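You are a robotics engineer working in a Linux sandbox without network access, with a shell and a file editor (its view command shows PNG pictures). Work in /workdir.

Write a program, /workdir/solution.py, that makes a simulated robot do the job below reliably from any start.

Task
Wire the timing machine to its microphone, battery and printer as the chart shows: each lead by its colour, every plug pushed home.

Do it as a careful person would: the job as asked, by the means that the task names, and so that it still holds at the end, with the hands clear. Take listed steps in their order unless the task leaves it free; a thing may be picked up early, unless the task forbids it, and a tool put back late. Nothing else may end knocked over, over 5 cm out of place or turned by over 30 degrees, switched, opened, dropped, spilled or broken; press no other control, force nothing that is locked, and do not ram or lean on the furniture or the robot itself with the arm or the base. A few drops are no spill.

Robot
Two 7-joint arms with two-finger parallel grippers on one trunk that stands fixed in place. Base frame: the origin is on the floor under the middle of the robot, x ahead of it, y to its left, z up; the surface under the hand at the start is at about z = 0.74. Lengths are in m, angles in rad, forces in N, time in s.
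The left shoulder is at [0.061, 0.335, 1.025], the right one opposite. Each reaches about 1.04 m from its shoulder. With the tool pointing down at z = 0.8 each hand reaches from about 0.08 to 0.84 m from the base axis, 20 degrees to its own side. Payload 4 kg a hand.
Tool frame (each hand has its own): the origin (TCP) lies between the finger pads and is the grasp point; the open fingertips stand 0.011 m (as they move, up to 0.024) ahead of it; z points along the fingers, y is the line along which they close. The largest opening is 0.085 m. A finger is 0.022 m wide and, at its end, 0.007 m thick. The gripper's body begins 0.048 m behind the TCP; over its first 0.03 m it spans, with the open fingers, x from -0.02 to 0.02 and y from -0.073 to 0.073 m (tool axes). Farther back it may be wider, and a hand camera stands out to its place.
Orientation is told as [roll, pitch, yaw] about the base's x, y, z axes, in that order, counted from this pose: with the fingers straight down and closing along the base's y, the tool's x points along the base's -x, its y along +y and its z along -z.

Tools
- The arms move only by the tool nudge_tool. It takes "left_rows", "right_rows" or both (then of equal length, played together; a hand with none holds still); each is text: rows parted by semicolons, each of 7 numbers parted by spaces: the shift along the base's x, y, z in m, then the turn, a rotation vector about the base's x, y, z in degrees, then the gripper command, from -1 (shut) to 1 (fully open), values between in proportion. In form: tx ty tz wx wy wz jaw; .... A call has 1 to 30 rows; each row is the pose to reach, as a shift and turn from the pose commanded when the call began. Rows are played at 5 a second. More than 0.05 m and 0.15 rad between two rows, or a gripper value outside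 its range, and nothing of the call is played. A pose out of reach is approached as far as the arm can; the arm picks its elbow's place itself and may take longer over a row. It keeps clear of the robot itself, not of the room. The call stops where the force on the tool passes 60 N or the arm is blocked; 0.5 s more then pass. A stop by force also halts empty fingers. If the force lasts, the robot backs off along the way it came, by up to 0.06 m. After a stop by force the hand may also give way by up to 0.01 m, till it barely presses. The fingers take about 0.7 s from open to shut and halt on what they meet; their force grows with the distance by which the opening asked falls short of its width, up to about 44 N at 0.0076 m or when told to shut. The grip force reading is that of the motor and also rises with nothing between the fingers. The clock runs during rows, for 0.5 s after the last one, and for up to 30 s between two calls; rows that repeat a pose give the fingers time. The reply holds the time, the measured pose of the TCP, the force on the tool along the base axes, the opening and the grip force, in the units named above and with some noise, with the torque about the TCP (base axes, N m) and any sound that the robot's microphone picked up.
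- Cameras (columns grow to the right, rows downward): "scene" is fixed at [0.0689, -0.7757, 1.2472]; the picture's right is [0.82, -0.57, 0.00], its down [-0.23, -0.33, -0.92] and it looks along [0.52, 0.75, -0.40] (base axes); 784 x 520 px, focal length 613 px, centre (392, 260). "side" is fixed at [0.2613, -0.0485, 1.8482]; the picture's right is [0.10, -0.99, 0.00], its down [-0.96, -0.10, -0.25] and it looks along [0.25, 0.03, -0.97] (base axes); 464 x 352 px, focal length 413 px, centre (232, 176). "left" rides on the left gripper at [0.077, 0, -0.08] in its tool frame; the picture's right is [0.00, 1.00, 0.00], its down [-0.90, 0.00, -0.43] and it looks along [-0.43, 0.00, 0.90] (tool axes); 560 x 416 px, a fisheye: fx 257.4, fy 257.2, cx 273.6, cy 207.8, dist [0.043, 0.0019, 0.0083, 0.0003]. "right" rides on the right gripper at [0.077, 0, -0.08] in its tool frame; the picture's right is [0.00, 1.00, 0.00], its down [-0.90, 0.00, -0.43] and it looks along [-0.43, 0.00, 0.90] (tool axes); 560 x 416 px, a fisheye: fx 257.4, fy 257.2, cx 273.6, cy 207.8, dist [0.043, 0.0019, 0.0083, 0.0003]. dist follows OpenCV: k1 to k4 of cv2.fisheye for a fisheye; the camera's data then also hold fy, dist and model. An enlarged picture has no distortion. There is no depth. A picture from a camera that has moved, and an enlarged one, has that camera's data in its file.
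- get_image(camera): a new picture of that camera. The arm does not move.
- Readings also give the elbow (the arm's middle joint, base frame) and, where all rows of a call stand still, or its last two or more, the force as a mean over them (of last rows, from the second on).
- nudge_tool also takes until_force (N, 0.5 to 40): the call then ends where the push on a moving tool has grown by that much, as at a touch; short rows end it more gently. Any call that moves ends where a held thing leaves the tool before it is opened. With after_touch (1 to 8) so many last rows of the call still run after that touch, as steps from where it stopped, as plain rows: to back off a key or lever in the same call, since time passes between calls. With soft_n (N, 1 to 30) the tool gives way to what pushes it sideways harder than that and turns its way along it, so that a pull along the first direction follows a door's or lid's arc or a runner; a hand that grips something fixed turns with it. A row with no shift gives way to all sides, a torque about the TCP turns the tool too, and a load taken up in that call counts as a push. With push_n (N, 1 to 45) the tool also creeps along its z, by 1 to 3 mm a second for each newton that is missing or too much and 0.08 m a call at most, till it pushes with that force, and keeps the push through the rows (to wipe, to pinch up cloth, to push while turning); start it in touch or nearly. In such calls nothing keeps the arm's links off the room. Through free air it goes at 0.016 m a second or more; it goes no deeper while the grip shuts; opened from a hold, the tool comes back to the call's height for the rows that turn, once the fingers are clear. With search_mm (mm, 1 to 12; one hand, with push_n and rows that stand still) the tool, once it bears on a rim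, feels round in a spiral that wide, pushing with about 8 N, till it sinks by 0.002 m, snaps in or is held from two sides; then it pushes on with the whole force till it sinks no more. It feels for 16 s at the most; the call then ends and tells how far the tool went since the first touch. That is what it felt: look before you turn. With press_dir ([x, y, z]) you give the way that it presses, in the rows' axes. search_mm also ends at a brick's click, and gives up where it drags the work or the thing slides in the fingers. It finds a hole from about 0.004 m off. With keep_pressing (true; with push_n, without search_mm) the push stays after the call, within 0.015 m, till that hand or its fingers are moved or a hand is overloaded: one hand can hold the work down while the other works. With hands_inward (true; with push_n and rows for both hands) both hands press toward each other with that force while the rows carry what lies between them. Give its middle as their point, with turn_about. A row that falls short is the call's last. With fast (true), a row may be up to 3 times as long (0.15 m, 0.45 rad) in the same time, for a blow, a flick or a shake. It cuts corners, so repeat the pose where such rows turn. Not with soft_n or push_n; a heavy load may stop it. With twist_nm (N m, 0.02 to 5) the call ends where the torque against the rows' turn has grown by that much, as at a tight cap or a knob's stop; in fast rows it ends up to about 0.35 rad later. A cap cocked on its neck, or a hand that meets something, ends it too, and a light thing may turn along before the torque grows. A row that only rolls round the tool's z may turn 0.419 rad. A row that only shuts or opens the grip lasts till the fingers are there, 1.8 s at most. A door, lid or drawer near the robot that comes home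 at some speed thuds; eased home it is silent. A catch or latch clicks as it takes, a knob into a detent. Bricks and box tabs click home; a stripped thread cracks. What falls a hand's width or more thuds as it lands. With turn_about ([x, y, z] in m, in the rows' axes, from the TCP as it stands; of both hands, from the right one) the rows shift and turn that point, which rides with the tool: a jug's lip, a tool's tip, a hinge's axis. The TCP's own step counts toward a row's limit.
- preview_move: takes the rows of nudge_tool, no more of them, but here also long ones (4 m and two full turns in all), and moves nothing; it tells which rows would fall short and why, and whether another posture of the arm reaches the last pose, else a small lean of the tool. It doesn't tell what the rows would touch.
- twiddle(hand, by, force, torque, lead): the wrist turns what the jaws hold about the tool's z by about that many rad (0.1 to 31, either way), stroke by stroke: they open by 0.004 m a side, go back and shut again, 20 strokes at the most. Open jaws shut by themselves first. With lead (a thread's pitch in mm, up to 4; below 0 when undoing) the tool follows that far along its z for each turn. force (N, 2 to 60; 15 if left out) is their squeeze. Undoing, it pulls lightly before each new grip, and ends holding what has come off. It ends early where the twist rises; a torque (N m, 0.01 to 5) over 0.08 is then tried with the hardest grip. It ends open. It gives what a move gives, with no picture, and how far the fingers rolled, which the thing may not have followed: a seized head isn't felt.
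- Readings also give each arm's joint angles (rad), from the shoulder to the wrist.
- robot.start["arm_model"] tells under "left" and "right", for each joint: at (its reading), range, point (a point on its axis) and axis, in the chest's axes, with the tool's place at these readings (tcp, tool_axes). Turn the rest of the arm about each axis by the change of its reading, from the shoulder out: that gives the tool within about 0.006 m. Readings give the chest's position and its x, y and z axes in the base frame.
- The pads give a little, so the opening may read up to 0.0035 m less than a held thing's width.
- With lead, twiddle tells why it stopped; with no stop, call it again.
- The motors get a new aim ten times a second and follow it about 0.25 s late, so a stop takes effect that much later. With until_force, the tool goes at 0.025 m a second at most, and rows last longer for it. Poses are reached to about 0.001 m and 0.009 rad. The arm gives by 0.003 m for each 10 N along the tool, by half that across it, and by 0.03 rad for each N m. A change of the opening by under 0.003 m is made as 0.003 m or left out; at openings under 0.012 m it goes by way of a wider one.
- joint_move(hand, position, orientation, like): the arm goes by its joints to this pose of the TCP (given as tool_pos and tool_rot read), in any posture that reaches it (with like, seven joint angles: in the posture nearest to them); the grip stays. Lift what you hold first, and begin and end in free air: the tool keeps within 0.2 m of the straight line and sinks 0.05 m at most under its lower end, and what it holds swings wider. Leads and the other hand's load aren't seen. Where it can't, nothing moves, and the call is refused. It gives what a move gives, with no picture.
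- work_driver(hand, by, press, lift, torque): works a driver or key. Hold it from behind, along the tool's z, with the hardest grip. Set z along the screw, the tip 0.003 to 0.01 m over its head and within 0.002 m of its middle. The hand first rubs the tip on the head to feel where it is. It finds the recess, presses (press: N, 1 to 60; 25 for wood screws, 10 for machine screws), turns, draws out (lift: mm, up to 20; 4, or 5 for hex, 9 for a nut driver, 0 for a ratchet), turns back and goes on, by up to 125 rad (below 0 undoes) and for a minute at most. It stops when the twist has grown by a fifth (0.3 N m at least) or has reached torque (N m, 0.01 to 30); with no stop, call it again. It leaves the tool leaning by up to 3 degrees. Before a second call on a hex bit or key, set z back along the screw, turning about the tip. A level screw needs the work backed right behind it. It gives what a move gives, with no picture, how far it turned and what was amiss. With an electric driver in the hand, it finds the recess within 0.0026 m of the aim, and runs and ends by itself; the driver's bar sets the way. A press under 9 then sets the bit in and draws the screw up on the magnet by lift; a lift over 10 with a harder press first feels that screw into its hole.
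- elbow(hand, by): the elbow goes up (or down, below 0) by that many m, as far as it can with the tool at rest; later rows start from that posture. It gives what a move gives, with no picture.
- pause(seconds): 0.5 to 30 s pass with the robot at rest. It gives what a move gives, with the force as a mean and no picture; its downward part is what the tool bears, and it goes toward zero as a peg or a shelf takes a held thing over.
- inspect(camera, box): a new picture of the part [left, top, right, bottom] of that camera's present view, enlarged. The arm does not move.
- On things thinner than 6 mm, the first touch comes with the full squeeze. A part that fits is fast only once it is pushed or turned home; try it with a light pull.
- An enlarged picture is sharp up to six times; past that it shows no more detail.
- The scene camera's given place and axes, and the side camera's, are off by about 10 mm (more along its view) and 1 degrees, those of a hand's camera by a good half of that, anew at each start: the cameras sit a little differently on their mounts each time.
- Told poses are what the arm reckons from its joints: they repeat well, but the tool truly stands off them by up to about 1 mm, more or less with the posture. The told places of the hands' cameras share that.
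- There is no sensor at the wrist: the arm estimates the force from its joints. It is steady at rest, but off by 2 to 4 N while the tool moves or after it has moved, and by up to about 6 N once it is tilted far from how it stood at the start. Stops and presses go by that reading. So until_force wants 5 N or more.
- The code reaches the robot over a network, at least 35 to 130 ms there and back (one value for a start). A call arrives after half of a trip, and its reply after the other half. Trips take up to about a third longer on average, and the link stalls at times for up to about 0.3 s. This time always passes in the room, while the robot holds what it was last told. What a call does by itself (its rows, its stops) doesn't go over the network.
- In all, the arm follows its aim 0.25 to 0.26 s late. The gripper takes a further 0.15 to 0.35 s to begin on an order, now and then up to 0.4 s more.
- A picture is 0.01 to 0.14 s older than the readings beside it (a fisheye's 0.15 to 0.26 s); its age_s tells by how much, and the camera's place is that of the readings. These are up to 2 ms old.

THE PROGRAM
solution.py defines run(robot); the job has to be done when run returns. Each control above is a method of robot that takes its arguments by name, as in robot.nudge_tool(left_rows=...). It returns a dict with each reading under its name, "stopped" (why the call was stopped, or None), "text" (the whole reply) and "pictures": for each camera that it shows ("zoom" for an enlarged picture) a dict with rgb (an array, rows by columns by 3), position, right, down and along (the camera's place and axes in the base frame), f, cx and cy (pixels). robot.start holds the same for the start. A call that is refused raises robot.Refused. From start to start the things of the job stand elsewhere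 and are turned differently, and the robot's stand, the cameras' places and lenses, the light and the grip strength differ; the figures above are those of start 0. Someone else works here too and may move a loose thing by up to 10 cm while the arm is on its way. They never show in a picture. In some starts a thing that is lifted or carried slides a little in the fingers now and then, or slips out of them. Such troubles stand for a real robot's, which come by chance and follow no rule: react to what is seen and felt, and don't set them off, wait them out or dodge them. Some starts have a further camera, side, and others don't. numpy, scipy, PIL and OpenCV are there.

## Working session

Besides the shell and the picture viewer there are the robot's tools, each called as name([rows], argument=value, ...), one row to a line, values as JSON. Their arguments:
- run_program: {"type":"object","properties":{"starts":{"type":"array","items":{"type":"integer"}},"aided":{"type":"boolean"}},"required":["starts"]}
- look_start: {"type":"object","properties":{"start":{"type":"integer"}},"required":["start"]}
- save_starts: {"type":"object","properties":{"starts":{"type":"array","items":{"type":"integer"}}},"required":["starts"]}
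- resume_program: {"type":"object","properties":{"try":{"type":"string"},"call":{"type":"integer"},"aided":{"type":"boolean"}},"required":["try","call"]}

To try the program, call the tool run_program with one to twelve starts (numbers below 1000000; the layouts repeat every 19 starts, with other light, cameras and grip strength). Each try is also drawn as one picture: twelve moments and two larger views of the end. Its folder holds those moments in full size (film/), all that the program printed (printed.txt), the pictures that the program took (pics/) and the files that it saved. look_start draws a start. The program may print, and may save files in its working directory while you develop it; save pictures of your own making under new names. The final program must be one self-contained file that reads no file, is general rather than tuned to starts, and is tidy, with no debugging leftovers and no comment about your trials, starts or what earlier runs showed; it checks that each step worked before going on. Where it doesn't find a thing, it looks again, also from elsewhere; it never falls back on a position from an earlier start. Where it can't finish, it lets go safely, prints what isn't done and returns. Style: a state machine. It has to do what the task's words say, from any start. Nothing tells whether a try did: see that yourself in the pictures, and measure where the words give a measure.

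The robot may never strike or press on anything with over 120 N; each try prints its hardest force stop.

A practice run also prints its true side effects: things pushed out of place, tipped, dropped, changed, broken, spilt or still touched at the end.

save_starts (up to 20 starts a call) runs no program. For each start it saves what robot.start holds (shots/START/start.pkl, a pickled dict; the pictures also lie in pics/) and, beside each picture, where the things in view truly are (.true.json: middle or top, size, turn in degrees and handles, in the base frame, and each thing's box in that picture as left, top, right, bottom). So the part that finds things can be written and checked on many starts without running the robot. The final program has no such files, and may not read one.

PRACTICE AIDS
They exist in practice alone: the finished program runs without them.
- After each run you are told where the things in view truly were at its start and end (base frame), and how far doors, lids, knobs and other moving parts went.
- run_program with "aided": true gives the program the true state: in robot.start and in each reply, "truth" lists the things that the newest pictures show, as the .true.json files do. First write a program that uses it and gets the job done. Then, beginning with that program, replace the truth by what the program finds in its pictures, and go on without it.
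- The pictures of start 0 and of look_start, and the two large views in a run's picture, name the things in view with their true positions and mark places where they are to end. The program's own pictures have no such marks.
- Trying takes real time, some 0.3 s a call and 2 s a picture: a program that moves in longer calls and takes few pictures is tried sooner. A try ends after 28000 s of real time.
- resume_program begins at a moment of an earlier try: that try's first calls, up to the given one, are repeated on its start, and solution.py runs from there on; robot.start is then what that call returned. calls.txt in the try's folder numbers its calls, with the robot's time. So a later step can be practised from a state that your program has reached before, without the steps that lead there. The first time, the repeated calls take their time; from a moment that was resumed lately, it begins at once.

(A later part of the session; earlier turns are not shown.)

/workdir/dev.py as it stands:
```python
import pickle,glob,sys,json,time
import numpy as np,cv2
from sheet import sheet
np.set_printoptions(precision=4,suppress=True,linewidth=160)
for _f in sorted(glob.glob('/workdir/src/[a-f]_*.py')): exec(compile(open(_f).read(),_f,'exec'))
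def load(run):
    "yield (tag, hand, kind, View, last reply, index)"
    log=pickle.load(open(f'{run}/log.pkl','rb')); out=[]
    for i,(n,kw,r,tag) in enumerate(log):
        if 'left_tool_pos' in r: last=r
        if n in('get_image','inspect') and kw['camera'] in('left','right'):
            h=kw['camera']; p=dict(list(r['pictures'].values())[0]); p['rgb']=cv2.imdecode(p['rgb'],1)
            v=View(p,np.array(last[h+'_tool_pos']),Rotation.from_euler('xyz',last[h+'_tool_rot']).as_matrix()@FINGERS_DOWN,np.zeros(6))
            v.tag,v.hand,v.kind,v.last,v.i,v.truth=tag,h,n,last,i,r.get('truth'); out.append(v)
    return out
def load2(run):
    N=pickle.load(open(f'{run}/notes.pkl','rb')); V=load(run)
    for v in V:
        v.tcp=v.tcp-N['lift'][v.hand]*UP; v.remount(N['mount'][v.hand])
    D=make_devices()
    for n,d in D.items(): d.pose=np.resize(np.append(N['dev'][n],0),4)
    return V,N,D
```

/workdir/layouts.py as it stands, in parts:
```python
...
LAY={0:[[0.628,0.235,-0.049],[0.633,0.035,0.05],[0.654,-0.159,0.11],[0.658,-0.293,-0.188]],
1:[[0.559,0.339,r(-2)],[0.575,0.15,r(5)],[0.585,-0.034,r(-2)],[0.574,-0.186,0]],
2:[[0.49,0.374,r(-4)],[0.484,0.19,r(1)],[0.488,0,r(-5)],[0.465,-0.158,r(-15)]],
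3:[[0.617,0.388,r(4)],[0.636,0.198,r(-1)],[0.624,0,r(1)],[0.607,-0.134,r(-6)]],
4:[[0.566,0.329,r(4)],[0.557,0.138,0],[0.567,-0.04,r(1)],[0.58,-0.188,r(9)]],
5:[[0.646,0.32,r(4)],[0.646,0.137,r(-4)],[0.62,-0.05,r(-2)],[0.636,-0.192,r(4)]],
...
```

```bash
cd /workdir; sed -n 1,330p src/f_job.py
```

```text
# ---------------------------------------------------------------- the job

GRIP_TILTS = np.radians([20, 27, 15])
CARRY_HEIGHT = 0.070
SIGHTING_GAP = 0.020
SLEEVE_OPENING = 0.019
STIFFNESS = 1700.0
BRACING_FORCE = 28
MOST_TRIES, MOST_PRESSES, MOST_STEPS = 6, 3, 500


class State(Enum):
    PREPARE = auto()
    SCAN = auto()
    CHOOSE = auto()
    INSPECT = auto()
    GRASP = auto()
    CARRY = auto()
    BRACE = auto()
    AIM = auto()
    PUSH = auto()
    RELEASE = auto()
    VERIFY = auto()
    SWAP = auto()
    PRESS = auto()
    PUT_DOWN = auto()
    FREE = auto()
    CHECK = auto()
    FINISH = auto()
    DONE = auto()


def grip_pose(plug, tilt, floor=TABLE):
    """The tool pose that holds a plug by its body, with the fingertips just over the floor under it."""
    ahead, below = fingertip_reach(tilt)
    tcp = plug[:3] - (ahead + 0.003) * heading(plug[3])
    return np.array([*tcp[:2], floor + below + 0.0012]), tool_axes(plug[3], tilt)


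def sleeve_pose(plug, tilt, roll, above=0.0):
    """The tool pose that holds a plug by its sleeve, right behind its body, rolled about the plug's axis."""
    ahead, below = fingertip_reach(tilt)
    rolled = turned(plug[3], 0.0, roll)
    back = placed(np.array([-BODY_LENGTH - 0.002, 0.0, 0.0]), plug)
    return back + rolled @ [-ahead, 0.0, below - 0.0055 + above], rolled @ tool_axes(0.0, tilt)


class Hold:
    """How a plug sits in a hand."""

    def __init__(self, hand, plug):
        self.hand = hand
        self.offset = (plug[:3] - hand.tcp) @ hand.axes
        self.tilt = -hand.read("tool_rot")[1] - plug[4]

    @property
    def plug(self):
        """The plug's pose now."""
        _, pitch, yaw = self.hand.read("tool_rot")
        return np.array([*(self.hand.tcp + self.hand.axes @ self.offset), yaw, -pitch - self.tilt])

    def tool_for(self, plug):
        """The tool pose that brings the plug to a pose."""
        axes = tool_axes(plug[3], self.tilt + plug[4])
        return plug[:3] - axes @ self.offset, axes


class Wiring:
    """The state machine. Each state does one step, checks it, and names the next."""

    def __init__(self, robot):
        self.bench = Bench(robot)
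        self.tries = {(lead, end): 0 for lead in self.bench.leads for end in (0, 1)}
        self.presses = dict(self.tries)
        self.home = set()
        self.scans = 0
        self.lead = self.end = self.hand = self.plug = self.tilt = self.plan = self.overhead = None
        self.hold = self.target = self.roll = self.rest_force = None
        self.braced = self.bottomed = False
        self.problem = None

    def run(self):
        state, steps = State.PREPARE, 0
        while state is not State.DONE:
            steps += 1
            if steps > MOST_STEPS and state is State.CHOOSE:
                self.problem, state = "too many steps", State.FINISH
            dbg('==', state.name, self.lead and self.lead.colour, self.end, self.hand and self.hand.name, tag=state.name + ' ' + (self.lead.colour if self.lead else ''))  #DBG
            state = getattr(self, state.name.lower())()

    @property
    def device(self):
        return self.bench.devices[self.lead.sockets[self.end][0]]

    def prepare(self):
        """Find the devices and learn where the cameras sit."""
        bench = self.bench
        for hand in bench.hands:
            hand.park()
        if not bench.find_devices(list(bench.devices)):
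            self.problem = "a device was not found"
            return State.FINISH
        for hand in sorted(bench.hands, key=lambda hand: hand.parked):
            if not (bench.calibrate(hand) or bench.find_devices([MACHINE]) and bench.calibrate(hand)):
                self.problem = f"the {hand.name} camera could not be calibrated"
                return State.FINISH
            for name in ("microphone",) if hand.side > 0 else ("battery", "printer"):
                if not bench.locate(hand, bench.devices[name]):
                    self.problem = f"the {name} could not be located"
                    return State.FINISH
        return State.SCAN

    def unseen(self):
        """The leads with a loose plug whose place is not known."""
        bench = self.bench
        return [lead for lead in bench.leads if len(bench.loose[lead]) < len(bench.open_ends(lead))
                and any(self.tries[lead, end] < MOST_TRIES for end in bench.open_ends(lead))]

    def scan(self):
        """Look down on the table, from ever more places, until every loose plug has been seen."""
        bench = self.bench
        self.scans += 1
        fronts = np.array([device.pose[:2] for device in bench.devices.values()])
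        outside = fronts[[0, -1]] + [[0.0, 0.14], [0.0, -0.14]]
        rounds = [fronts - [0.15, 0.0], np.vstack([outside - [0.13, 0.0], fronts - [0.26, 0.0]]),
                  np.vstack([fronts, outside]) - [0.03, 0.05]]
        for places in rounds:
            places = list(places)
            while places and self.unseen():
                wanted = [bench.seat(lead, end)[1] for lead in self.unseen() for end in bench.open_ends(lead)]
                working = [hand.tcp[1] for hand in bench.hands if not hand.parked] or [0.0]
                places.sort(key=lambda p: min(abs(p[1] - y) for y in wanted) + 0.5 * abs(p[1] - working[0]))
                place = places.pop(0)
                hand = bench.hand_for(place[1])
                bench.look_down(hand, place, 0.33)
                bench.survey(hand, place, 0.19)
        return State.CHOOSE

    def choose(self):
        """Pick the next plug and its socket."""
        bench = self.bench
        options = []
        for lead in bench.leads:
            plugs, ends = sorted(bench.loose[lead], key=lambda plug: -plug.pose[1]), bench.open_ends(lead)
            if len(plugs) == 1:
                ends = [min(ends, key=lambda end: abs(bench.seat(lead, end)[1] - plugs[0].pose[1]))]
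            for plug, end in zip(plugs, ends):
                if self.tries[lead, end] < MOST_TRIES:
                    options.append((self.effort(lead, end, plug), lead, end, plug.pose))
        if self.unseen() and self.scans < (1 if options else 3):
            return State.SCAN
        if not options:
            return State.CHECK
        dbg([(round(o[0], 1), o[1].colour, o[2]) for o in options])  #DBG
        _, self.lead, self.end, self.plug = min(options, key=lambda option: option[0])
        self.tries[self.lead, self.end] += 1
        self.scans = 0
        ways = self.ways(self.lead, self.end, self.plug)
        self.hand = ways[0][0] if ways else bench.hand_for(self.plug[1])
        return State.INSPECT

    def effort(self, lead, end, plug):
        """How much speaks against doing this plug next."""
        bench = self.bench
        ways = self.ways(lead, end, plug.pose)
        effort = 3.0 * self.tries[lead, end] + 10.0 * (not plug.free) + 4.0 * (not ways)
        effort += 1.0 * bool(ways and ways[0][0].parked) - 3.0 * len(bench.plugged[lead])
        for other in bench.loose[lead]:
            if other is not plug:
                spread = (bench.seat(lead, end)[1] - other.pose[1]) * (1 if end == 0 else -1)
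                effort += 100.0 * max(0.07 - spread, 0.0)
        ends = [backed(bench.seat(lead, end), by)[:2] for end, by in ((0, 0.03), (0, 0.22), (1, 0.22), (1, 0.03))]
        t = np.linspace(0, 1, 30)[:, None]
        arc = (1 - t) ** 3 * ends[0] + 3 * t * (1 - t) ** 2 * ends[1] + 3 * t * t * (1 - t) * ends[2] + t ** 3 * ends[3]
        for other in bench.leads:
            for sighting in bench.loose[other] if other is not lead else ():
                effort += 1.5 * (np.linalg.norm(arc - middle_of(sighting.pose)[:2], axis=1).min() < 0.03)
        return effort

    def route(self, lead, end, plug, tilt):
        """The tool poses of taking a plug from the table, carrying it and pushing it home."""
        seat = self.bench.seat(lead, end)
        level = seat[2] - lead.thickness / 2
        before = backed(seat, lead.tip_length + SIGHTING_GAP)
        return [grip_pose(plug, tilt), grip_pose(plug, tilt, TABLE + CARRY_HEIGHT),
                grip_pose(before, tilt, TABLE + CARRY_HEIGHT), grip_pose(before, tilt, level),
                grip_pose(seat, tilt, level)]

    def ways(self, lead, end, plug):
        """The hands and tilts with which a plug can go straight to its socket, the best first."""
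        if abs(plug[3]) > np.radians(80):
            return []
        ways = []
        for rank, tilt in enumerate(GRIP_TILTS):
            poses = self.route(lead, end, plug, tilt)
            if min(self.bench.clearance(*pose, lead.opening) for pose in poses) > 0.002:
                ways += [(rank + 0.4 * hand.parked - min(hand.slack(*poses), 0.04) * 20, hand, tilt)
                         for hand in self.bench.hands if hand.slack(*poses) > 0]
        return [way[1:] for way in sorted(ways, key=lambda way: way[0])]

    def inspect(self):
        """Measure the socket, then the plug from straight above, and see whether it can be taken."""
        bench, hand, lead = self.bench, self.hand, self.lead
        if not bench.locate(hand, self.device):
            return State.CHOOSE
        middle = middle_of(self.plug)
        bench.look_down(hand, middle, 0.28)
        self.plan = bench.survey(hand, middle + [0.01, 0.0, 0.0], 0.16)
        near = [plug for plug in bench.loose[lead] if np.linalg.norm(middle_of(plug.pose) - middle) < 0.03]
        if not near:
            return State.CHOOSE
        self.overhead = hand.look([middle_of(near[0].pose) + [i * 0.045, j * 0.045, 0] for i in (-1, 1) for j in (-1, 1)])
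        self.plug, share = lead.fit([self.overhead], near[0].pose, np.array([0.003, 0.003, 0.0002, 0.2, 0.002]))
        free = self.plan.is_free(lead, self.plug)
        dbg('overhead', self.plug, share, free, fit=(self.overhead, lead, self.plug, False))  #DBG
        if share < 0.3:
            bench.loose[lead].remove(near[0])
            return State.CHOOSE
        tilts = [tilt for way, tilt in self.ways(lead, self.end, self.plug) if way is hand]
        if free and share > 0.5:
            for self.tilt in tilts:
                if hand.reaches(*self.route(lead, self.end, self.plug, self.tilt)):
                    return State.GRASP
        return State.FREE

    def grasp(self):
        """Look once more from just above the plug, close on its body and see how it sits."""
        hand, lead = self.hand, self.lead
        hand.travel(*grip_pose(self.plug, self.tilt, TABLE + 0.05), opening=lead.opening)
        hand.go(*grip_pose(self.plug, self.tilt, TABLE + 0.025), step=0.01)
        view = self.look_at_plug(self.plug)
        plug, share = lead.fit([self.overhead, view], self.plug, np.array([0.002, 0.002, 0.002, 0.1, 0.002]),
                               (0.004, 0.002, 0.0007))
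        dbg('two views', plug, (plug - self.plug) * 1000, share, fit=(view, lead, plug, False))  #DBG
        if share < 0.4:
            return State.CHOOSE
        if not self.descend(*grip_pose(plug, self.tilt)):
            return State.FREE
        hand.go(opening=0.0)
        gap = hand.read("finger_gap")
        self.hold = Hold(hand, plug)
        view = self.look_at_plug(self.hold.plug)
        plug, share = lead.fit([view], self.hold.plug, np.array([0.0005, 0.002, 0.0004, 0.003, 0.002]), held=True)
        self.ref = lead.fit([view], plug, np.array([0.0005, 0.002, 0.003, 0.003, 0.2]), held=True)[0] - plug; dbg('loose', self.ref * 1000)  #DBG
        dbg('closed', gap, plug, (plug - self.hold.plug) * 1000, share, fit=(view, lead, plug, True))  #DBG
        if abs(gap - lead.grip_width) > 0.0012 or share < 0.4:
            hand.go(opening=lead.opening + 0.004)
            return State.CHOOSE
        self.hold = Hold(hand, plug)
        self.forget(plug)
        return State.CARRY

    def look_at_plug(self, plug, *more):
        corners = [(s, t, 0.0) for s in (-0.045, 0.012) for t in (-0.016, 0.016)]
        return self.hand.look([*placed(np.array(corners), plug), *more])

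    def descend(self, tcp, axes, up=UP):
        """Lower the open fingers to a pose. Returns whether they got there without meeting anything."""
        hand = self.hand
        hand.go(tcp + (hand.tcp - tcp) @ up * up, axes)
        hand.go(tcp + 0.006 * up, axes, step=0.004, until_force=9)
        if (hand.tcp - tcp) @ up < 0.008:
            hand.go(tcp, axes, step=0.0015, until_force=7)
        dbg('descend', (hand.tcp - tcp) * 1000, hand.force)  #DBG
        return (hand.tcp - tcp) @ up < 0.0015

    def forget(self, plug):
        """Drop the sighting of a plug that is being moved."""
        self.bench.loose[self.lead] = [old for old in self.bench.loose[self.lead] if not overlap(old.pose, plug)]

    def has_plug(self):
        return abs(self.hand.read("finger_gap") - self.lead.grip_width) < 0.002

    def convey(self, tcp, axes):
        """Carry a load level to a pose, drawing back first if a device is in the way."""
        hand = self.hand
        start = hand.tcp
        for back in (0.0, 0.02, 0.04, 0.07, 0.10):
            x = min(start[0], tcp[0]) - back
            corners = [start, np.array([x, *start[1:]]), np.array([x, *tcp[1:]]), tcp] if back else [start, tcp]
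            path = [a + share * (b - a) for a, b in zip(corners, corners[1:]) for share in np.linspace(0, 1, 8)]
            room = [min(self.bench.clearance(point, turn, 0.06) for turn in (hand.axes, axes)) for point in path]
            if min(room) > min(0.025, room[0] - 0.002, room[-1] - 0.002):
                break
        for corner in corners[1:]:
            hand.go(corner, axes if corner[1] == tcp[1] else hand.axes, step=0.015, until_force=15)

    def carry(self):
        """Lift the plug and bring it in front of its socket, where the camera sees past it."""
        hand, lead = self.hand, self.lead
        before = backed(self.bench.seat(lead, self.end), lead.tip_length + SIGHTING_GAP)
        before[:3] += 0.36 * (self.hold.offset[1] - hand.mount[0]) * -leftward(before[3])
        tcp, axes = self.hold.tool_for(before)
        raised = (TABLE + CARRY_HEIGHT - before[2]) * UP
        hand.go(np.array([*hand.tcp[:2], (tcp + raised)[2]]), step=0.012, rest=0)
        if self.has_plug():
            self.convey(tcp + raised, axes)
        if self.has_plug() and hand.is_at(tcp + raised, axes, 0.01):
            hand.go(tcp, axes, step=0.01, until_force=10)
        dbg('carried', hand.read('finger_gap'), (hand.tcp - tcp) * 1000, hand.force)  #DBG
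        if not self.has_plug():
            return State.CHOOSE
        return State.BRACE if hand.is_at(tcp, axes) else State.PUT_DOWN

    def brace(self):
        """Hold the device down with the other hand, if that can get there."""
        seat = self.bench.seat(self.lead, self.end)
        self.hold_down([(self.hand.tcp, self.hand.axes), self.hold.tool_for(backed(seat, -0.005))])
        return State.AIM

    def hold_down(self, taken):
        """Press on the device's top with the other hand, clear of these poses of the working one."""
        helper = self.bench.other(self.hand)
        self.braced = False
        for _, (over, tcp, axes) in zip(range(12), self.bench.braces(helper, self.device, taken)):
            if not helper.reaches((over, axes), (tcp, axes)):
                dbg('brace unreachable', tcp, axes[:, 2])  #DBG
                continue
            helper.go(over, axes, opening=0.0, step=0.03)
            if helper.is_at(over, axes, 0.006):
                helper.go(tcp + 0.008 * UP, axes, step=0.01, rest=0, until_force=12)
                helper.go(tcp - 0.008 * UP, axes, step=0.002, until_force=9)
                dbg('touch', (helper.tcp - tcp) * 1000, helper.force)  #DBG
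                if abs(helper.tcp[2] - tcp[2]) < 0.0055:
                    helper.go(push_n=BRACING_FORCE, press_dir=[0.0, 0.0, -1.0], keep_pressing=True)
                    self.braced = helper.force[2] > 0.6 * BRACING_FORCE
            dbg('brace', self.braced, tcp, axes[:, 2], axes[:, 0], (helper.tcp - tcp) * 1000, helper.force)  #DBG
            if not self.braced:
```

```bash
cd /workdir; sed -n 331,600p src/f_job.py; cat src/x_rec.py src/x_run.py; cat mk.sh flt.sh lg.py fits.py
```

```text
                helper.park()
            return
        dbg('NO BRACE')  #DBG

    def aim(self):
        """See plug and socket in one picture, and set the tip right before the hole."""
        hand, lead = self.hand, self.lead
        self.target = self.bench.seat(lead, self.end)
        view = self.look_at_plug(self.hold.plug, self.target[:3] + 0.012 * UP)
        plug, share = lead.fit([view], self.hold.plug, np.array([0.0005, 0.002, 0.0005, 0.003, 0.002]), held=True)
        dbg('loose', (lead.fit([view], self.hold.plug, np.array([0.0005, 0.002, 0.003, 0.003, 0.2]), held=True)[0] - self.hold.plug - self.ref) * 1000)  #DBG
        socket = self.device.socket_in(view, lead.sockets[self.end][1])
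        dbg('aim plug', (plug - self.hold.plug) * 1000, share, 'socket', None if socket is None else (socket - self.target[:3]) * 1000, self.device.score, fit=(view, lead, plug, True))  #DBG
        if share < 0.4 or socket is None:
            return State.PUT_DOWN
        self.hold = Hold(hand, plug)
        self.target[:3] = socket
        self.place(backed(self.target, lead.tip_length + 0.003))
        return State.PUSH

    def place(self, plug):
        """Bring the held plug to a pose as exactly as the arm can."""
        tip = np.array([self.lead.tip_length, 0.0, 0.0])
        self.hand.go(*self.hold.tool_for(plug), step=0.005)
        for _ in range(3):
            miss = placed(tip, plug) - placed(tip, self.hold.plug)
            if np.linalg.norm(np.cross(miss, heading(plug[3]))) < 0.00025:
                break
            self.hand.shift(miss)
        dbg('placed', miss * 1000, (plug - self.hold.plug) * 1000)  #DBG

    def depth(self):
        """How far the tip is past the device's front."""
        return (self.hold.plug - self.target)[:3] @ heading(self.target[3]) + self.lead.tip_length

    def push(self):
        """Put the tip into the hole; push it home if the device is held, else only until it sticks."""
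        hand, lead = self.hand, self.lead
        ahead = heading(self.target[3])
        self.rest_force, self.roll = hand.force, 0.0
        hand.snapped = self.bottomed = False
        hand.shift((0.004 - self.depth()) * ahead, step=0.001, until_force=7)
        dbg('entry %.1f' % (self.depth() * 1000), ((self.hold.plug - self.target)[:3] @ turned(self.target[3]))[1:] * 1000, (self.rest_force - hand.force) @ turned(self.target[3]), hand.readings['stopped'])  #DBG
        if self.depth() < 0.0015:
            hand.go(push_n=9, press_dir=ahead.tolist(), search_mm=3)
            dbg('SEARCH %.1f' % (self.depth() * 1000), ((self.hold.plug - self.target)[:3] @ turned(self.target[3]))[1:] * 1000, hand.readings['text'][:300])  #DBG
        if self.depth() < 0.0015:
            hand.shift(-0.012 * ahead, step=0.004)
            return State.PUT_DOWN
        if self.braced:
            self.drive(lead.tip_length - self.depth())
        else:
            hand.shift((0.62 * lead.tip_length + 0.003 - self.depth()) * ahead, step=0.001, until_force=9)
        dbg('pushed %.1f' % (self.depth() * 1000), ((self.hold.plug - self.target)[:3] @ turned(self.target[3]))[1:] * 1000, (self.rest_force - hand.force) @ turned(self.target[3]), hand.readings['stopped'])  #DBG
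        return State.RELEASE

    def drive(self, way):
        """Push the plug on by this way, ever harder, until it has snapped in and stands against its seat."""
        hand = self.hand
        ahead, start = heading(self.device.pose[2]), hand.tcp
        for force in (20, 28, 36, 42):
            more = max(force - (self.rest_force - hand.force) @ ahead, 6.0)
            left = way - (hand.tcp - start) @ ahead
            if left < -0.008:
                return
            hand.shift((max(left, 0.0) + 0.002 + more / STIFFNESS) * ahead, step=0.002, until_force=min(more, 40.0))
            dbg('  drive', force, 'left %.1f' % ((way - (hand.tcp - start) @ ahead) * 1000), (hand.tcp - start) @ turned(self.device.pose[2]) * 1000, (self.rest_force - hand.force) @ turned(self.device.pose[2]), self.bench.other(hand).force, hand.snapped, hand.readings['stopped'])  #DBG
            if hand.snapped and (hand.tcp - start) @ ahead > way - 0.0005:
                break
        self.bottomed = True

    def release(self):
        """Take the load off, let go of plug and device, and draw away."""
        hand, lead = self.hand, self.lead
        ahead, _, up = turned(self.device.pose[2], 0.0, self.roll).T
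        load = (self.rest_force - hand.force) @ ahead
        hand.shift(-max(load - 3.0, 0.0) / STIFFNESS * 0.8 * ahead, step=0.003)
        dbg('unloaded', (self.rest_force - hand.force) @ turned(self.device.pose[2]))  #DBG
        hand.go(opening=lead.opening + 0.002)
        self.bench.take(hand).shift(0.03 * up - 0.004 * ahead, step=0.01, rest=0)
        hand.shift(0.03 * UP - 0.02 * ahead, rest=0)
        self.bench.note_plugged(lead, self.end, True)
        if hand.snapped or self.bottomed and self.hold is None:
            self.home.add((lead, self.end))
        return State.VERIFY

    def verify(self):
        """Look at how the plug sits in its socket."""
        hand = self.bench.hand_for(self.device.pose[1])
        if not self.bench.locate(hand, self.device):
            return State.CHOOSE
        return State.SWAP if self.needs_press(hand) else State.CHOOSE

    def needs_press(self, hand):
        """Note whether the plug is home, part way in or gone. Returns whether it is to be pressed again."""
        bench, key = self.bench, (self.lead, self.end)
        self.plug = bench.examine(hand, *key)
        if self.plug is None:
            bench.note_plugged(*key, False)
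        if self.plug is None or self.gap() > 0.002:
            self.home.discard(key)
        return self.plug is not None and key not in self.home and self.presses[key] < MOST_PRESSES

    def gap(self):
        """How far the plug, as last seen, stands out of its seat."""
        seat = self.bench.seat(self.lead, self.end)
        return (seat - self.plug)[:3] @ heading(seat[3])

    def swap(self):
        """Bring one hand over the sleeve of a plug that is part way in, such that the other can hold the device."""
        bench, seat = self.bench, self.bench.seat(self.lead, self.end)
        self.presses[self.lead, self.end] += 1
        self.hold, grips = None, []
        for hand in bench.hands:
            for tilt in np.radians([15, 25, 35]):
                for roll in np.radians([0, 15, 28, 40]) * -hand.side:
                    poses = [sleeve_pose(self.plug, tilt, roll, 0.025), sleeve_pose(self.plug, tilt, roll),
                             sleeve_pose(backed(seat, -0.003), tilt, roll)]
                    slack = hand.slack(*poses, (np.array([*poses[0][0][:2], CLEAR_HEIGHT]), poses[0][1]))
                    if slack > 0 and min(bench.clearance(*pose, SLEEVE_OPENING) for pose in poses) > 0.005:
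                        grips.append((abs(roll) + tilt - 12 * min(slack, 0.04), hand, tilt, roll, poses))
        for _, hand, tilt, roll, poses in sorted(grips, key=lambda grip: grip[0]):
            if next(bench.braces(bench.other(hand), self.device, poses), None) is None:
                continue
            bench.take(hand).rise()
            if hand.reaches((np.array([*poses[0][0][:2], CLEAR_HEIGHT]), poses[0][1]), *poses):
                self.hand, self.tilt, self.roll = hand, tilt, roll
                dbg('swap', hand.name, np.degrees([tilt, roll]), hand.slack(*poses))  #DBG
                hand.travel(*poses[0], opening=SLEEVE_OPENING, step=0.03)
                self.hold_down(poses)
                return State.PRESS if self.braced else State.VERIFY
            hand.park()
        dbg('NO SWAP', len(grips))  #DBG
        return State.CHOOSE

    def press(self):
        """Take the plug by its sleeve, set it straight and push it home."""
        hand, lead = self.hand, self.lead
        gap, yaw = self.gap(), self.device.pose[2]
        view = self.look_at_plug(self.plug)
        plug, share = lead.fit([view], self.plug, np.array([0.002, 0.002, 0.0005, 0.03, 0.01]), (0.004, 0.002, 0.0007))
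        dbg('press view', (plug - self.plug) * 1000, share, fit=(view, lead, plug, False))  #DBG
        up = turned(yaw, 0.0, self.roll)[:, 2]
        tcp, _ = sleeve_pose(plug, self.tilt, self.roll)
        straight, axes = sleeve_pose(np.append(plug[:3], [yaw, 0.0]), self.tilt, self.roll)
        if share < 0.4 or not self.descend(tcp, axes, up):
            hand.shift(0.025 * up, step=0.01)
            return State.VERIFY
        self.rest_force = hand.force
        hand.go(opening=0.0)
        dbg('sleeve gap', hand.read('finger_gap'), (straight - tcp) * 1000, (self.rest_force - hand.force) @ turned(yaw))  #DBG
        hand.snapped = self.bottomed = False
        if hand.read("finger_gap") > 0.002:
            hand.go(straight, axes, step=0.001)
            self.drive(gap)
        return State.RELEASE

    def put_down(self):
        """Lay the held plug on the table, to take it afresh."""
        hand, lead = self.hand, self.lead
        self.bench.take(hand)
        plug = backed(self.hold.plug, 0.03)
        hand.go(*self.hold.tool_for(plug), step=0.01, until_force=12)
        hand.go(np.array([*hand.tcp[:2], TABLE + fingertip_reach(self.tilt)[1] + 0.002]), step=0.005, until_force=7)
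        self.bench.loose[lead].append(Sighting(self.hold.plug, 1.0, True))
        hand.go(opening=lead.opening)
        return State.CHOOSE

    def free(self):
        """Move a plug that is hemmed in or out of reach to a clear place, by its body or by its cable."""
        bench, hand, lead, plug = self.bench, self.hand, self.lead, self.plug
        holds = [(point, yaw, CABLE_OPENING) for point, yaw in self.plan.holds_on(lead, plug)]
        if self.plan.is_free(lead, plug) and self.tries[lead, self.end] % 3:
            holds.insert(0, (middle_of(plug), plug[3], lead.opening))
        goal = self.clear_place()
        turn = Rotation.from_rotvec(wrap(goal[3] - plug[3]) * UP).as_matrix()
        dbg('free', plug, goal, len(holds))  #DBG
        for point, yaw, opening in holds[:12]:
            for tilt in np.radians([0, 20, -10]):
                axes = tool_axes(wrap(2 * yaw) / 2 if abs(yaw) > 1.9 else yaw, tilt)
                tcp = np.array([*(point - 0.024 * axes[:, 2])[:2], TABLE + fingertip_reach(tilt)[1] + 0.0008])
                drawn = tcp + 0.01 * UP - (0.045 if self.plan.is_covered(lead, plug) else 0.005) * heading(plug[3])
                there = np.array([*(goal[:3] + turn @ (tcp - plug[:3]))[:2], tcp[2]])
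                poses = [(tcp, axes), (drawn, axes), (there + 0.045 * UP, turn @ axes), (there, turn @ axes)]
                if (hand.slack(*poses) > 0 and min(bench.clearance(*pose, opening) for pose in poses) > 0.004
                        and hand.reaches(*poses)):
                    dbg('free by', point, yaw, opening, tilt)  #DBG
                    self.relay(poses, opening, goal)
                    return State.CHOOSE
        dbg('NO HOLD')  #DBG
        return State.CHOOSE

    def clear_place(self):
        """The best pose nearby to lay the plug at: with room round it, in easy reach and towards its socket."""
        bench, plan, lead, plug = self.bench, self.plan, self.lead, self.plug
        moving = plan.colours[lead.colour] & (np.linalg.norm(plan.points - middle_of(plug), axis=-1) < 0.09)
        moving |= cv2.dilate(plan.behind([placed(lead.tip, plug)]).astype(np.uint8), np.ones((7, 7))) > 0
        room = cv2.distanceTransform((plan.table & plan.seen & ~(plan.leads & ~moving)).astype(np.uint8), cv2.DIST_L2, 5)
        yaw = plug[3] + np.clip(np.clip(plug[3], -0.3, 0.3) - plug[3], -1.2, 1.2)
        spots = plan.points[::8, ::8].reshape(-1, 3)
        clear = np.min([plan.at(room, spots + s * heading(yaw)) * plan.CELL + spare
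                        for s, spare in ((lead.tip_length, 0.012), (0.0, 0.0), (-0.014, 0.0), (-0.028, 0.0),
                                         (-0.045, 0.012))], 0)
        seat = backed(bench.seat(lead, self.end), 0.08)
        moved = np.linalg.norm(spots - plug[:3], axis=1)
        costs = moved + 0.6 * np.linalg.norm(spots - seat[:3], axis=1) - 10 * np.minimum(clear, 0.032) + (moved < 0.015)
        goals = [np.array([*spots[i, :2], plug[2], yaw, 0.0]) for i in np.argsort(costs)[:250]]
        easy = (goal for goal in goals if any(
            hand.slack(*self.route(lead, self.end, goal, tilt)[:2]) > 0.01
            for hand, tilt in self.ways(lead, self.end, goal)))
        return next(easy, goals[0])

    def relay(self, poses, opening, goal):
        """Take hold at the first of four tool poses, draw out, cross over and lay down at the last."""
        hand = self.hand
        (tcp, axes), (drawn, _), (over, turned_axes), (there, _) = poses
        hand.travel(tcp + 0.045 * UP, axes, opening=opening)
        if not self.descend(tcp, axes):
            return
        hand.go(opening=0.0)
        dbg('relay gap', hand.read('finger_gap'))  #DBG
        hand.go(drawn, step=0.008, until_force=12)
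        hand.go(np.array([*hand.tcp[:2], over[2]]), step=0.01, rest=0)
        self.convey(over, turned_axes)
        hand.go(np.array([*hand.tcp[:2], there[2] + 0.001]), step=0.005, until_force=7)
        hand.go(opening=opening + 0.002)
        self.forget(self.plug)
        self.bench.loose[self.lead].append(Sighting(goal, 1.0, True))
        self.tries[self.lead, self.end] -= 0.5

    def check(self):
        """Look at every socket once more; a plug that is no longer home is done again."""
        bench = self.bench
        count = len(self.home)
        for name, device in bench.devices.items():
            hand = bench.hand_for(device.pose[1])
            ends = [(lead, end) for lead in bench.leads for end in bench.plugged[lead] if lead.sockets[end][0] == name]
            if ends and bench.locate(hand, device):
                for self.lead, self.end in ends:
                    if self.needs_press(hand):
                        return State.SWAP
        self.scans = 0
        return State.CHOOSE if len(self.home) < count else State.FINISH

    def finish(self):
        """Take the hands clear and report what is not done."""
        for hand in self.bench.hands:
            hand.park()
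        if self.problem:
            print(f"Stopped: {self.problem}.")
        left = [f"{lead.colour} lead at {' '.join(lead.sockets[end])}"
                for lead, end in self.tries if (lead, end) not in self.home]
        print("Not done: " + "; ".join(left) + "." if left else "All ten plugs are home.")
        return State.DONE


import pickle as _pickle, time as _time
_CAP = 1100
class _Rec:
    def __init__(s, robot):
        s._r = robot; s.start = robot.start; s.Refused = robot.Refused; s.log = [('start', {}, robot.start, '')]; s.tag = ''
    def __getattr__(s, name):
        f = getattr(s._r, name)
        def g(**kw):
            if len(s.log) > _CAP: raise RuntimeError('call cap')
            r = f(**kw)
            s.log.append((name, kw, {k: v for k, v in r.items() if k != 'text' or name != 'nudge_tool'}, s.tag)); return r
        return g
    def save(s):
        out = []
        for n, kw, r, tag in s.log:
            r = dict(r)
            if 'pictures' in r:
                r['pictures'] = {c: dict(p, rgb=cv2.imencode('.jpg', p['rgb'], [cv2.IMWRITE_JPEG_QUALITY, 98, cv2.IMWRITE_JPEG_SAMPLING_FACTOR, cv2.IMWRITE_JPEG_SAMPLING_FACTOR_444])[1]) for c, p in r['pictures'].items()}
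            out.append((n, kw, r, tag))
        _pickle.dump(out, open('log.pkl', 'wb'))


import traceback as _tb
_R = None; _OUT = []; _FITS = []
def dbg(*a, tag=None, plan=None, fit=None):
    if tag is not None: _R.tag = tag
    f = lambda x: ('%.4f' % x if isinstance(x, (float, np.floating)) else np.array2string(x, precision=3, suppress_small=True, max_line_width=300) if isinstance(x, np.ndarray) else str(x))
    _OUT.append('%d ' % (len(_R.log) - 1) + ' '.join(f(x) for x in a))
    if fit is not None: v, l, p, h = fit; _FITS.append(('fit', len(_R.log) - 1, a[0], v.picture['f'], v.tcp, v.axes, v.eye, v.frame, l.colour, p, h))
    if plan is not None:
        im = np.zeros_like(plan.rgb); im[plan.seen] = (50, 40, 30); im[plan.seen & plan.table] = (120, 90, 60); im[plan.mat] = (90, 110, 130)
        for c, m in plan.colours.items(): im[m] = {'yellow': (255, 255, 0), 'blue': (0, 0, 255), 'red': (255, 0, 0), 'white': (255, 255, 255), 'green': (0, 255, 0)}[c]
        _FITS.append(('plan', len(_R.log) - 1, cv2.imencode('.png', im)[1], plan.origin, plan.plugs, plan.view.eye))
def run(robot):
    global _R
    _R = robot = _Rec(robot); del _OUT[:], _FITS[:]
    w = Wiring(robot)
    try:
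        w.run()
    except Exception:
        _OUT.append(_tb.format_exc()); print(_tb.format_exc()[-600:])
    finally:
        b = w.bench; robot.save()
        open('dbg.txt', 'w').write('\n'.join(_OUT) + '\n')
        _pickle.dump(dict(mount={h.name: h.mount for h in b.hands}, lift={h.name: h.lift for h in b.hands}, tint={h.name: h.mat_tint for h in b.hands}, dev={n: d.pose for n, d in b.devices.items()}, fits=_FITS), open('notes.pkl', 'wb'))
#!/bin/sh
cd /workdir; cat src/[a-f]_*.py src/x_rec.py src/x_run.py "$@" > solution.py; python -c "import solution"
#!/bin/sh
grep -v "survey\|^[0-9]* search\|== \(CARRY\|AIM\|PUSH\|RELEASE\|VERIFY\|BRACE\|CHOOSE\|GRASP\|PRESS\|SWAP\)\|np.float\|loose\|unloaded\|touch\|unreachable\|^left\|^right\|placed\|carried\|descend\| locate \|press view\|sleeve gap" $1 | sed 's/stopped in row.*/STOP/' | cut -c1-150
import pickle,sys,numpy as np
np.set_printoptions(precision=4,suppress=True,linewidth=200)
log=pickle.load(open(sys.argv[1]+'/log.pkl','rb'))
a,b=int(sys.argv[2]),int(sys.argv[3]); hs=sys.argv[4:] or ['left','right']
for i in range(a,b+1):
    n,kw,r,tag=log[i]
    if 'left_tool_pos' not in r: print(i,n,str(r.get('text',''))[:200].replace('\n',' ') if n=='preview_move' else ''); continue
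    o={k:v for k,v in kw.items() if 'rows' not in k}
    s=' | '.join('%s %s %s F%s g%.4f'%(h[0],np.array(r[h+'_tool_pos']),np.array(r[h+'_tool_rot']),np.array(r.get(h+'_mean force',r[h+'_contact_force'])).round(1),r[h+'_finger_gap']) for h in hs)
    print(i,'%.1f'%r['time_s'],''.join(k[0].upper() for k in kw if 'rows' in k),o,s,r.get('heard') or '', 'STOP' if r.get('stopped') else '')
import sys
from viz import *
run=sys.argv[1]; idx=[int(a) for a in sys.argv[2:]]
V={v.i:v for v in load(run)}; N=pickle.load(open(run+'/notes.pkl','rb')); L={l.colour:l for l in make_leads()}
ims=[]
for i in idx:
    v=V[i]; im=v.rgb.copy()
    for f in N['fits']:
        if f[0]=='fit' and f[1]==i:
            v.tcp,v.axes,v.eye,v.frame=f[4:8]; im=draw_fit(v,L[f[8]],f[9],f[10],im)
            for u in v.project(placed(L[f[8]].tip,f[9])): cv2.circle(im,tuple((u*16).round().astype(int)),10,(255,0,0),-1,cv2.LINE_AA,4)
    cv2.putText(im,f'{i} {v.tag}',(5,20),0,0.6,(255,0,0),2); ims.append(im)
sheet(ims,3,'v/a.png')
```

```bash
cd /workdir; cat layouts.py; cat t21.py; python - <<'E'
from layouts import *
import numpy as np
for k in range(19):
    L=LAY[k]
    print(k,' | '.join('%s %.3f %.3f %5.1f'%(n[:3],p[0],p[1],np.degrees(p[2])) for n,p in L.items()))
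E
```

```text
import numpy as np
r=np.radians
LAY={0:[[0.628,0.235,-0.049],[0.633,0.035,0.05],[0.654,-0.159,0.11],[0.658,-0.293,-0.188]],
1:[[0.559,0.339,r(-2)],[0.575,0.15,r(5)],[0.585,-0.034,r(-2)],[0.574,-0.186,0]],
2:[[0.49,0.374,r(-4)],[0.484,0.19,r(1)],[0.488,0,r(-5)],[0.465,-0.158,r(-15)]],
3:[[0.617,0.388,r(4)],[0.636,0.198,r(-1)],[0.624,0,r(1)],[0.607,-0.134,r(-6)]],
4:[[0.566,0.329,r(4)],[0.557,0.138,0],[0.567,-0.04,r(1)],[0.58,-0.188,r(9)]],
5:[[0.646,0.32,r(4)],[0.646,0.137,r(-4)],[0.62,-0.05,r(-2)],[0.636,-0.192,r(4)]],
6:[[0.527,0.185,r(2)],[0.557,-0.003,r(-9)],[0.527,-0.195,r(-6)],[0.55,-0.347,r(1)]],
7:[[0.515,0.375,r(10)],[0.5,0.198,r(2)],[0.54,0.006,r(-6)],[0.557,-0.135,r(-4)]],
8:[[0.522,0.175,r(9)],[0.522,-0.005,r(-2)],[0.525,-0.197,0],[0.547,-0.33,r(-4)]],
9:[[0.76,0.21,r(33)],[0.70,0.042,r(-6)],[0.682,-0.152,r(1)],[0.70,-0.299,r(-25)]],
10:[[0.61, 0.223, 0.074], [0.591, 0.036, 0.123], [0.56, -0.149, 0.093], [0.576, -0.285, -0.038]],
11:[[0.594, 0.315, 0.133], [0.548, 0.137, -0.114], [0.572, -0.055, -0.07], [0.583, -0.203, -0.11]],
12:[[0.605, 0.295, -0.001], [0.573, 0.107, 0.054], [0.571, -0.095, 0.001], [0.56, -0.225, -0.066]],
13:[[0.623, 0.334, -0.044], [0.638, 0.141, 0.197], [0.653, -0.037, -0.159], [0.649, -0.207, -0.015]],
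14:[[0.647, 0.278, 0.524], [0.622, 0.097, 0.068], [0.633, -0.101, -0.044], [0.644, -0.237, -0.101]],
15:[[0.553, 0.34, -0.09], [0.561, 0.141, 0.085], [0.542, -0.051, 0.089], [0.526, -0.184, -0.306]],
16:[[0.669, 0.278, 0.25], [0.653, 0.09, -0.045], [0.677, -0.094, 0.009], [0.702, -0.247, -0.321]],
17:[[0.565, 0.275, 0.033], [0.512, 0.097, -0.056], [0.5, -0.099, 0.067], [0.559, -0.238, -0.073]],
18:[[0.64, 0.324, 0.233], [0.603, 0.139, 0.095], [0.564, -0.048, 0.09], [0.572, -0.198, 0.058]]}
from dev import *
from layouts import LAY
def dbg(*a,**k): pass
class R: start=pickle.load(open('shots/0/start.pkl','rb'))
b=Bench(R)
for s,lay in LAY.items():
    for d,p in zip(b.devices.values(),lay): d.pose=np.append(p,0)
    out=[]
    for l in b.leads:
        for e in(0,1):
            seat=b.seat(l,e); d=b.devices[l.sockets[e][0]]; lv=seat[2]-l.thickness/2
            def cl(tcp,axes,w):
                P=tcp+hand_outline(w)@axes.T
                return min(o.distance(P).min() for o in b.devices.values() if o is not d)
            c=[min(cl(*grip_pose(backed(seat,k),np.radians(t),lv),l.opening) for k in(0,.015,.03,.05)) for t in(10,20,33)]
            o='%3d%3d%3d'%tuple(np.minimum(c,.099)*1000)
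            if d.name=='microphone':
                g=[]
                for t in np.radians([15,25,35,45]):
                    for r in np.radians([-10,0,15,28,40]):
                        poses=[sleeve_pose(backed(seat,k),t,r,a) for k,a in((l.tip_length*.4,.025),(l.tip_length*.4,0),(0,0))]
                        if b.hands[1].slack(*poses)>0: g.append((min(cl(*p,.019) for p in poses),t,r))
                c,t,r=max(g); o+=' [%2d %2.0f/%3.0f]'%(c*1000,np.degrees(t),np.degrees(r))
            out.append(o)
    print('%2d'%s,' |'.join(out),flush=True)Traceback (most recent call last):
  File "<stdin>", line 5, in <module>
AttributeError: 'list' object has no attribute 'items'
```

```bash
cd /workdir; ls runs; ls runs/*010* | head; cat dev.py viz.py sheet.py; cat shots/7/pics/*side.true.json | head -c 2500; ls shots/7/pics
```

```text
002_start0
003_start0
004_start0
005_start1
005_start2
005_start3
005_start4
005_start5
005_start6
005_start7
005_start8
005_start9
006_start0
006_start7
007_start0
007_start2
008_start0
009_start10
009_start11
009_start12
009_start13
009_start14
009_start15
009_start16
009_start17
009_start18
010_start0
010_start1
010_start3
010_start6
runs/010_start0:
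calls.txt
dbg.txt
film
film.png
log.pkl
notes.pkl
pics
printed.txt
solution.py
import pickle,glob,sys,json,time
import numpy as np,cv2
from sheet import sheet
np.set_printoptions(precision=4,suppress=True,linewidth=160)
for _f in sorted(glob.glob('/workdir/src/[a-f]_*.py')): exec(compile(open(_f).read(),_f,'exec'))
def load(run):
    "yield (tag, hand, kind, View, last reply, index)"
    log=pickle.load(open(f'{run}/log.pkl','rb')); out=[]
    for i,(n,kw,r,tag) in enumerate(log):
        if 'left_tool_pos' in r: last=r
        if n in('get_image','inspect') and kw['camera'] in('left','right'):
            h=kw['camera']; p=dict(list(r['pictures'].values())[0]); p['rgb']=cv2.imdecode(p['rgb'],1)
            v=View(p,np.array(last[h+'_tool_pos']),Rotation.from_euler('xyz',last[h+'_tool_rot']).as_matrix()@FINGERS_DOWN,np.zeros(6))
            v.tag,v.hand,v.kind,v.last,v.i,v.truth=tag,h,n,last,i,r.get('truth'); out.append(v)
    return out
def load2(run):
    N=pickle.load(open(f'{run}/notes.pkl','rb')); V=load(run)
    for v in V:
        v.tcp=v.tcp-N['lift'][v.hand]*UP; v.remount(N['mount'][v.hand])
    D=make_devices()
    for n,d in D.items(): d.pose=np.resize(np.append(N['dev'][n],0),4)
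    return V,N,D
from dev import *
COL={'yellow':(255,255,0),'blue':(0,0,255),'red':(255,0,0),'white':(255,255,255),'green':(0,255,0)}
def draw_plan(P,leads,raw=False):
    im=np.zeros_like(P.rgb); im[P.seen]=(50,40,30); im[P.seen&P.table]=(120,90,60); im[P.mat]=(90,110,130)
    for c,m in P.colours.items(): im[m]=COL[c]
    if raw: im=P.rgb
    n=im.shape[0]-1; im=im[::-1,::-1].copy()
    px=lambda p:(n-P.cells(p)[...,::-1]).round().astype(int)
    for L in leads:
        for sc,p in P.plugs[L.colour]:
            a,b=px(placed(np.array([[-0.028,0,0],[0,0,0]]),p))
            cv2.arrowedLine(im,tuple(a),tuple(b),(255,0,255),1); cv2.putText(im,'%s%.2f%s'%(L.colour[0],sc,'' if P.is_free(L,p) else 'X'),tuple(b),0,0.45,(0,255,255),1)
            for q,y in P.holds_on(L,p): cv2.circle(im,tuple(px(q)),1,(0,0,0),-1)
    return im
def draw_fit(v,L,p,held=False,im=None):
    im=v.rgb.copy() if im is None else im
    pts,nor,found,n=L.edges(v,p,0.0007,held)
    for u in v.project(placed(L.rim(v,p)[0],p)): cv2.circle(im,tuple((u*16).round().astype(int)),12,(255,0,255),-1,cv2.LINE_AA,4)
    for u in found: cv2.circle(im,tuple((u*16).round().astype(int)),12,(0,255,255),-1,cv2.LINE_AA,4)
    return im
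import pickle, numpy as np, cv2, sys
def sheet(ims, cols, name):
    h=max(i.shape[0] for i in ims); w=max(i.shape[1] for i in ims)
    rows=(len(ims)+cols-1)//cols
    S=np.zeros((rows*h,cols*w,3),np.uint8)
    for k,i in enumerate(ims):
        if i.ndim==2: i=np.dstack([i]*3)
        S[(k//cols)*h:(k//cols)*h+i.shape[0],(k%cols)*w:(k%cols)*w+i.shape[1]]=i
    cv2.imwrite(name,S[:,:,::-1])
if __name__=='__main__':
    d=pickle.load(open('shots/0/start.pkl','rb'))
    for k,v in d.items():
        if k=='pictures':
            for c,p in v.items(): print(c,{a:(b if a!='rgb' else b.shape) for a,b in p.items()})
        else: print(k,repr(v))
    D=[pickle.load(open(f'shots/{i}/start.pkl','rb')) for i in range(19)]
    for g in range(4):
        ims=[]
        for i in range(g*6,min(19,g*6+6)):
            im=D[i]['pictures']['scene']['rgb'].copy(); cv2.putText(im,str(i),(10,30),0,1,(255,0,0),2); ims.append(im)
        sheet(ims,2,f'v/scene{g}.png')
    for i,d in enumerate(D):
        print(i,list(d['pictures']),d['left_tool_pos'],d['right_tool_pos'],d['chest position'] if 'chest position' in d else None, d['pictures']['scene']['position'], d['pictures']['scene']['f'],d['pictures']['scene']['rgb'].shape,d['pictures']['left']['f'],d['pictures']['left']['rgb'].shape)
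{"time_s": 0.0, "things": [{"name": "yellow lead", "centre": [0.319, 0.332, 0.743], "corners": [[0.26, 0.322, 0.742], [0.297, 0.283, 0.742], [0.406, 0.342, 0.746], [0.357, 0.41, 0.746]], "top_z": 0.747, "box": [142, 208, 185, 254]}, {"name": "yellow plug", "centre": [0.383, 0.429, 0.746], "size": [0.013, 0.013, 0.068], "yaw": -55.0, "tilt": 90, "foot_top_z": [0.74, 0.753], "box": [128, 210, 143, 227]}, {"name": "yellow plug", "centre": [0.432, 0.36, 0.746], "size": [0.013, 0.013, 0.068], "yaw": -54.0, "tilt": 90, "foot_top_z": [0.74, 0.753], "box": [148, 192, 163, 208]}, {"name": "blue lead", "centre": [0.317, 0.217, 0.743], "corners": [[0.254, 0.22, 0.742], [0.274, 0.169, 0.742], [0.409, 0.211, 0.746], [0.376, 0.288, 0.746]], "top_z": 0.747, "box": [179, 201, 222, 251]}, {"name": "blue plug", "centre": [0.398, 0.298, 0.746], "size": [0.015, 0.013, 0.051], "yaw": -67.0, "tilt": 90, "foot_top_z": [0.74, 0.753], "box": [171, 200, 181, 215]}, {"name": "blue plug", "centre": [0.431, 0.22, 0.746], "size": [0.015, 0.013, 0.051], "yaw": -67.0, "tilt": 90, "foot_top_z": [0.74, 0.753], "box": [194, 187, 203, 202]}, {"name": "red lead", "centre": [0.318, 0.116, 0.743], "corners": [[0.263, 0.142, 0.742], [0.262, 0.089, 0.742], [0.401, 0.074, 0.746], [0.401, 0.158, 0.746]], "top_z": 0.746, "box": [219, 199, 250, 248]}, {"name": "red plug", "centre": [0.422, 0.158, 0.746], "size": [0.011, 0.011, 0.048], "yaw": -90.0, "tilt": 90, "foot_top_z": [0.74, 0.751], "box": [216, 188, 221, 202]}, {"name": "red plug", "centre": [0.422, 0.074, 0.746], "size": [0.011, 0.011, 0.048], "yaw": -90.0, "tilt": 90, "foot_top_z": [0.74, 0.751], "box": [242, 184, 247, 199]}, {"name": "white lead", "centre": [0.386, 0.043, 0.744], "corners": [[0.334, 0.016, 0.744], [0.462, -0.012, 0.745], [0.468, 0.072, 0.745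], [0.339, 0.082, 0.746]], "top_z": 0.746, "box": [238, 176, 272, 221]}, {"name": "white plug", "centre": [0.49, 0.071, 0.745], "size": [0.016, 0.01, 0.047], "yaw": -94.0, "tilt": 90, "foot_top_z": [0.74, 0.75], "box": [240, 164, 245, 178]}, {"name": "white plug", "centre": [0.484, -0.013, 0.745], "size": [0.016, 0.01, 0.047], "yaw": -94.0, "tilt": 90, "foot_top_z": [0.74, 0.75], "box": [266, 162, 271, 176]}, {"name": "green lead", "centre": [0.25, -0.073, 0.742], "corners": [[0.194, -0.051, 0.739], [0.2, -0.112, 0.74], [0.337, -0.102, 0.746], [0.325, -0.019, 0.746]], "top_z": 0.746, "box": [278, 218, 315, 261]}, {"name": "green plug", "centre": [0.346, -0.016, 0.746], "size": [0.011, 0.000_left.json
000_left.png
000_left.true.json
000_right.json
000_right.png
000_right.true.json
000_scene.json
000_scene.png
000_scene.true.json
000_side.json
000_side.png
000_side.true.json
```

View /workdir/runs/010_start3/film.png

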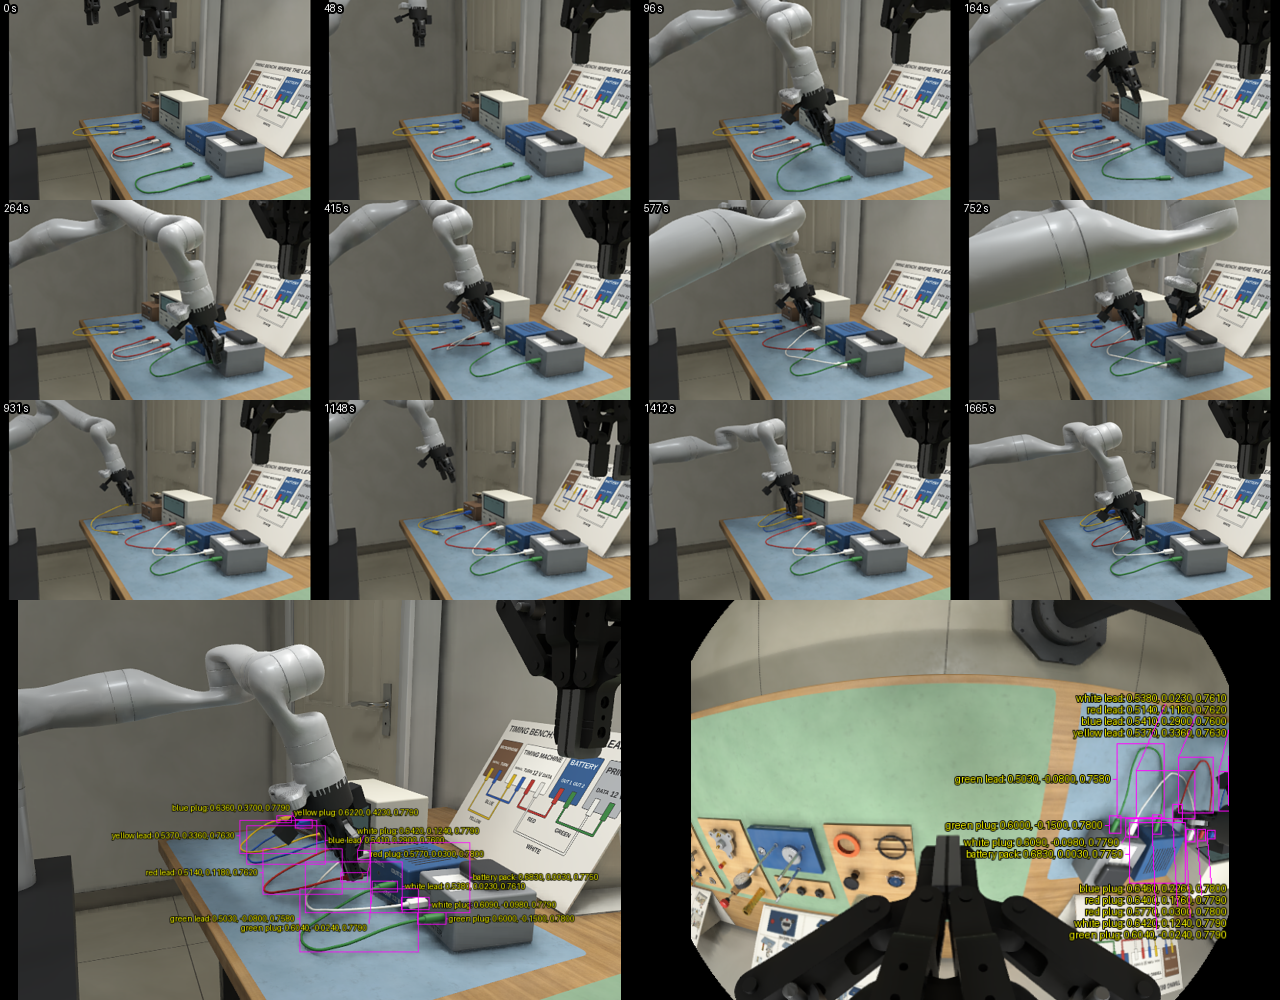

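```bash
cd /workdir; python - <<'E'
import json,glob
for s in (7,9,16):
    t=json.load(open(f'shots/{s}/pics/000_scene.true.json'))
    for th in t['things']:
        if 'lead' in th['name'] or 'plug' in th['name']: continue
        print(s,{k:v for k,v in th.items() if k!='box'})
E
```

```text
7 {'name': 'microphone stand', 'centre': [0.57, 0.385, 0.797], 'size': [0.112, 0.112, 0.114], 'yaw': -80.0, 'tilt': 0, 'foot_top_z': [0.74, 0.854]}
9 {'name': 'timing machine', 'centre': [0.754, 0.036, 0.811], 'size': [0.204, 0.11, 0.142], 'yaw': -96.0, 'tilt': 0, 'foot_top_z': [0.74, 0.882]}
16 {'name': 'microphone stand', 'centre': [0.724, 0.291, 0.797], 'size': [0.112, 0.112, 0.114], 'yaw': -76.0, 'tilt': 0, 'foot_top_z': [0.74, 0.854]}
```

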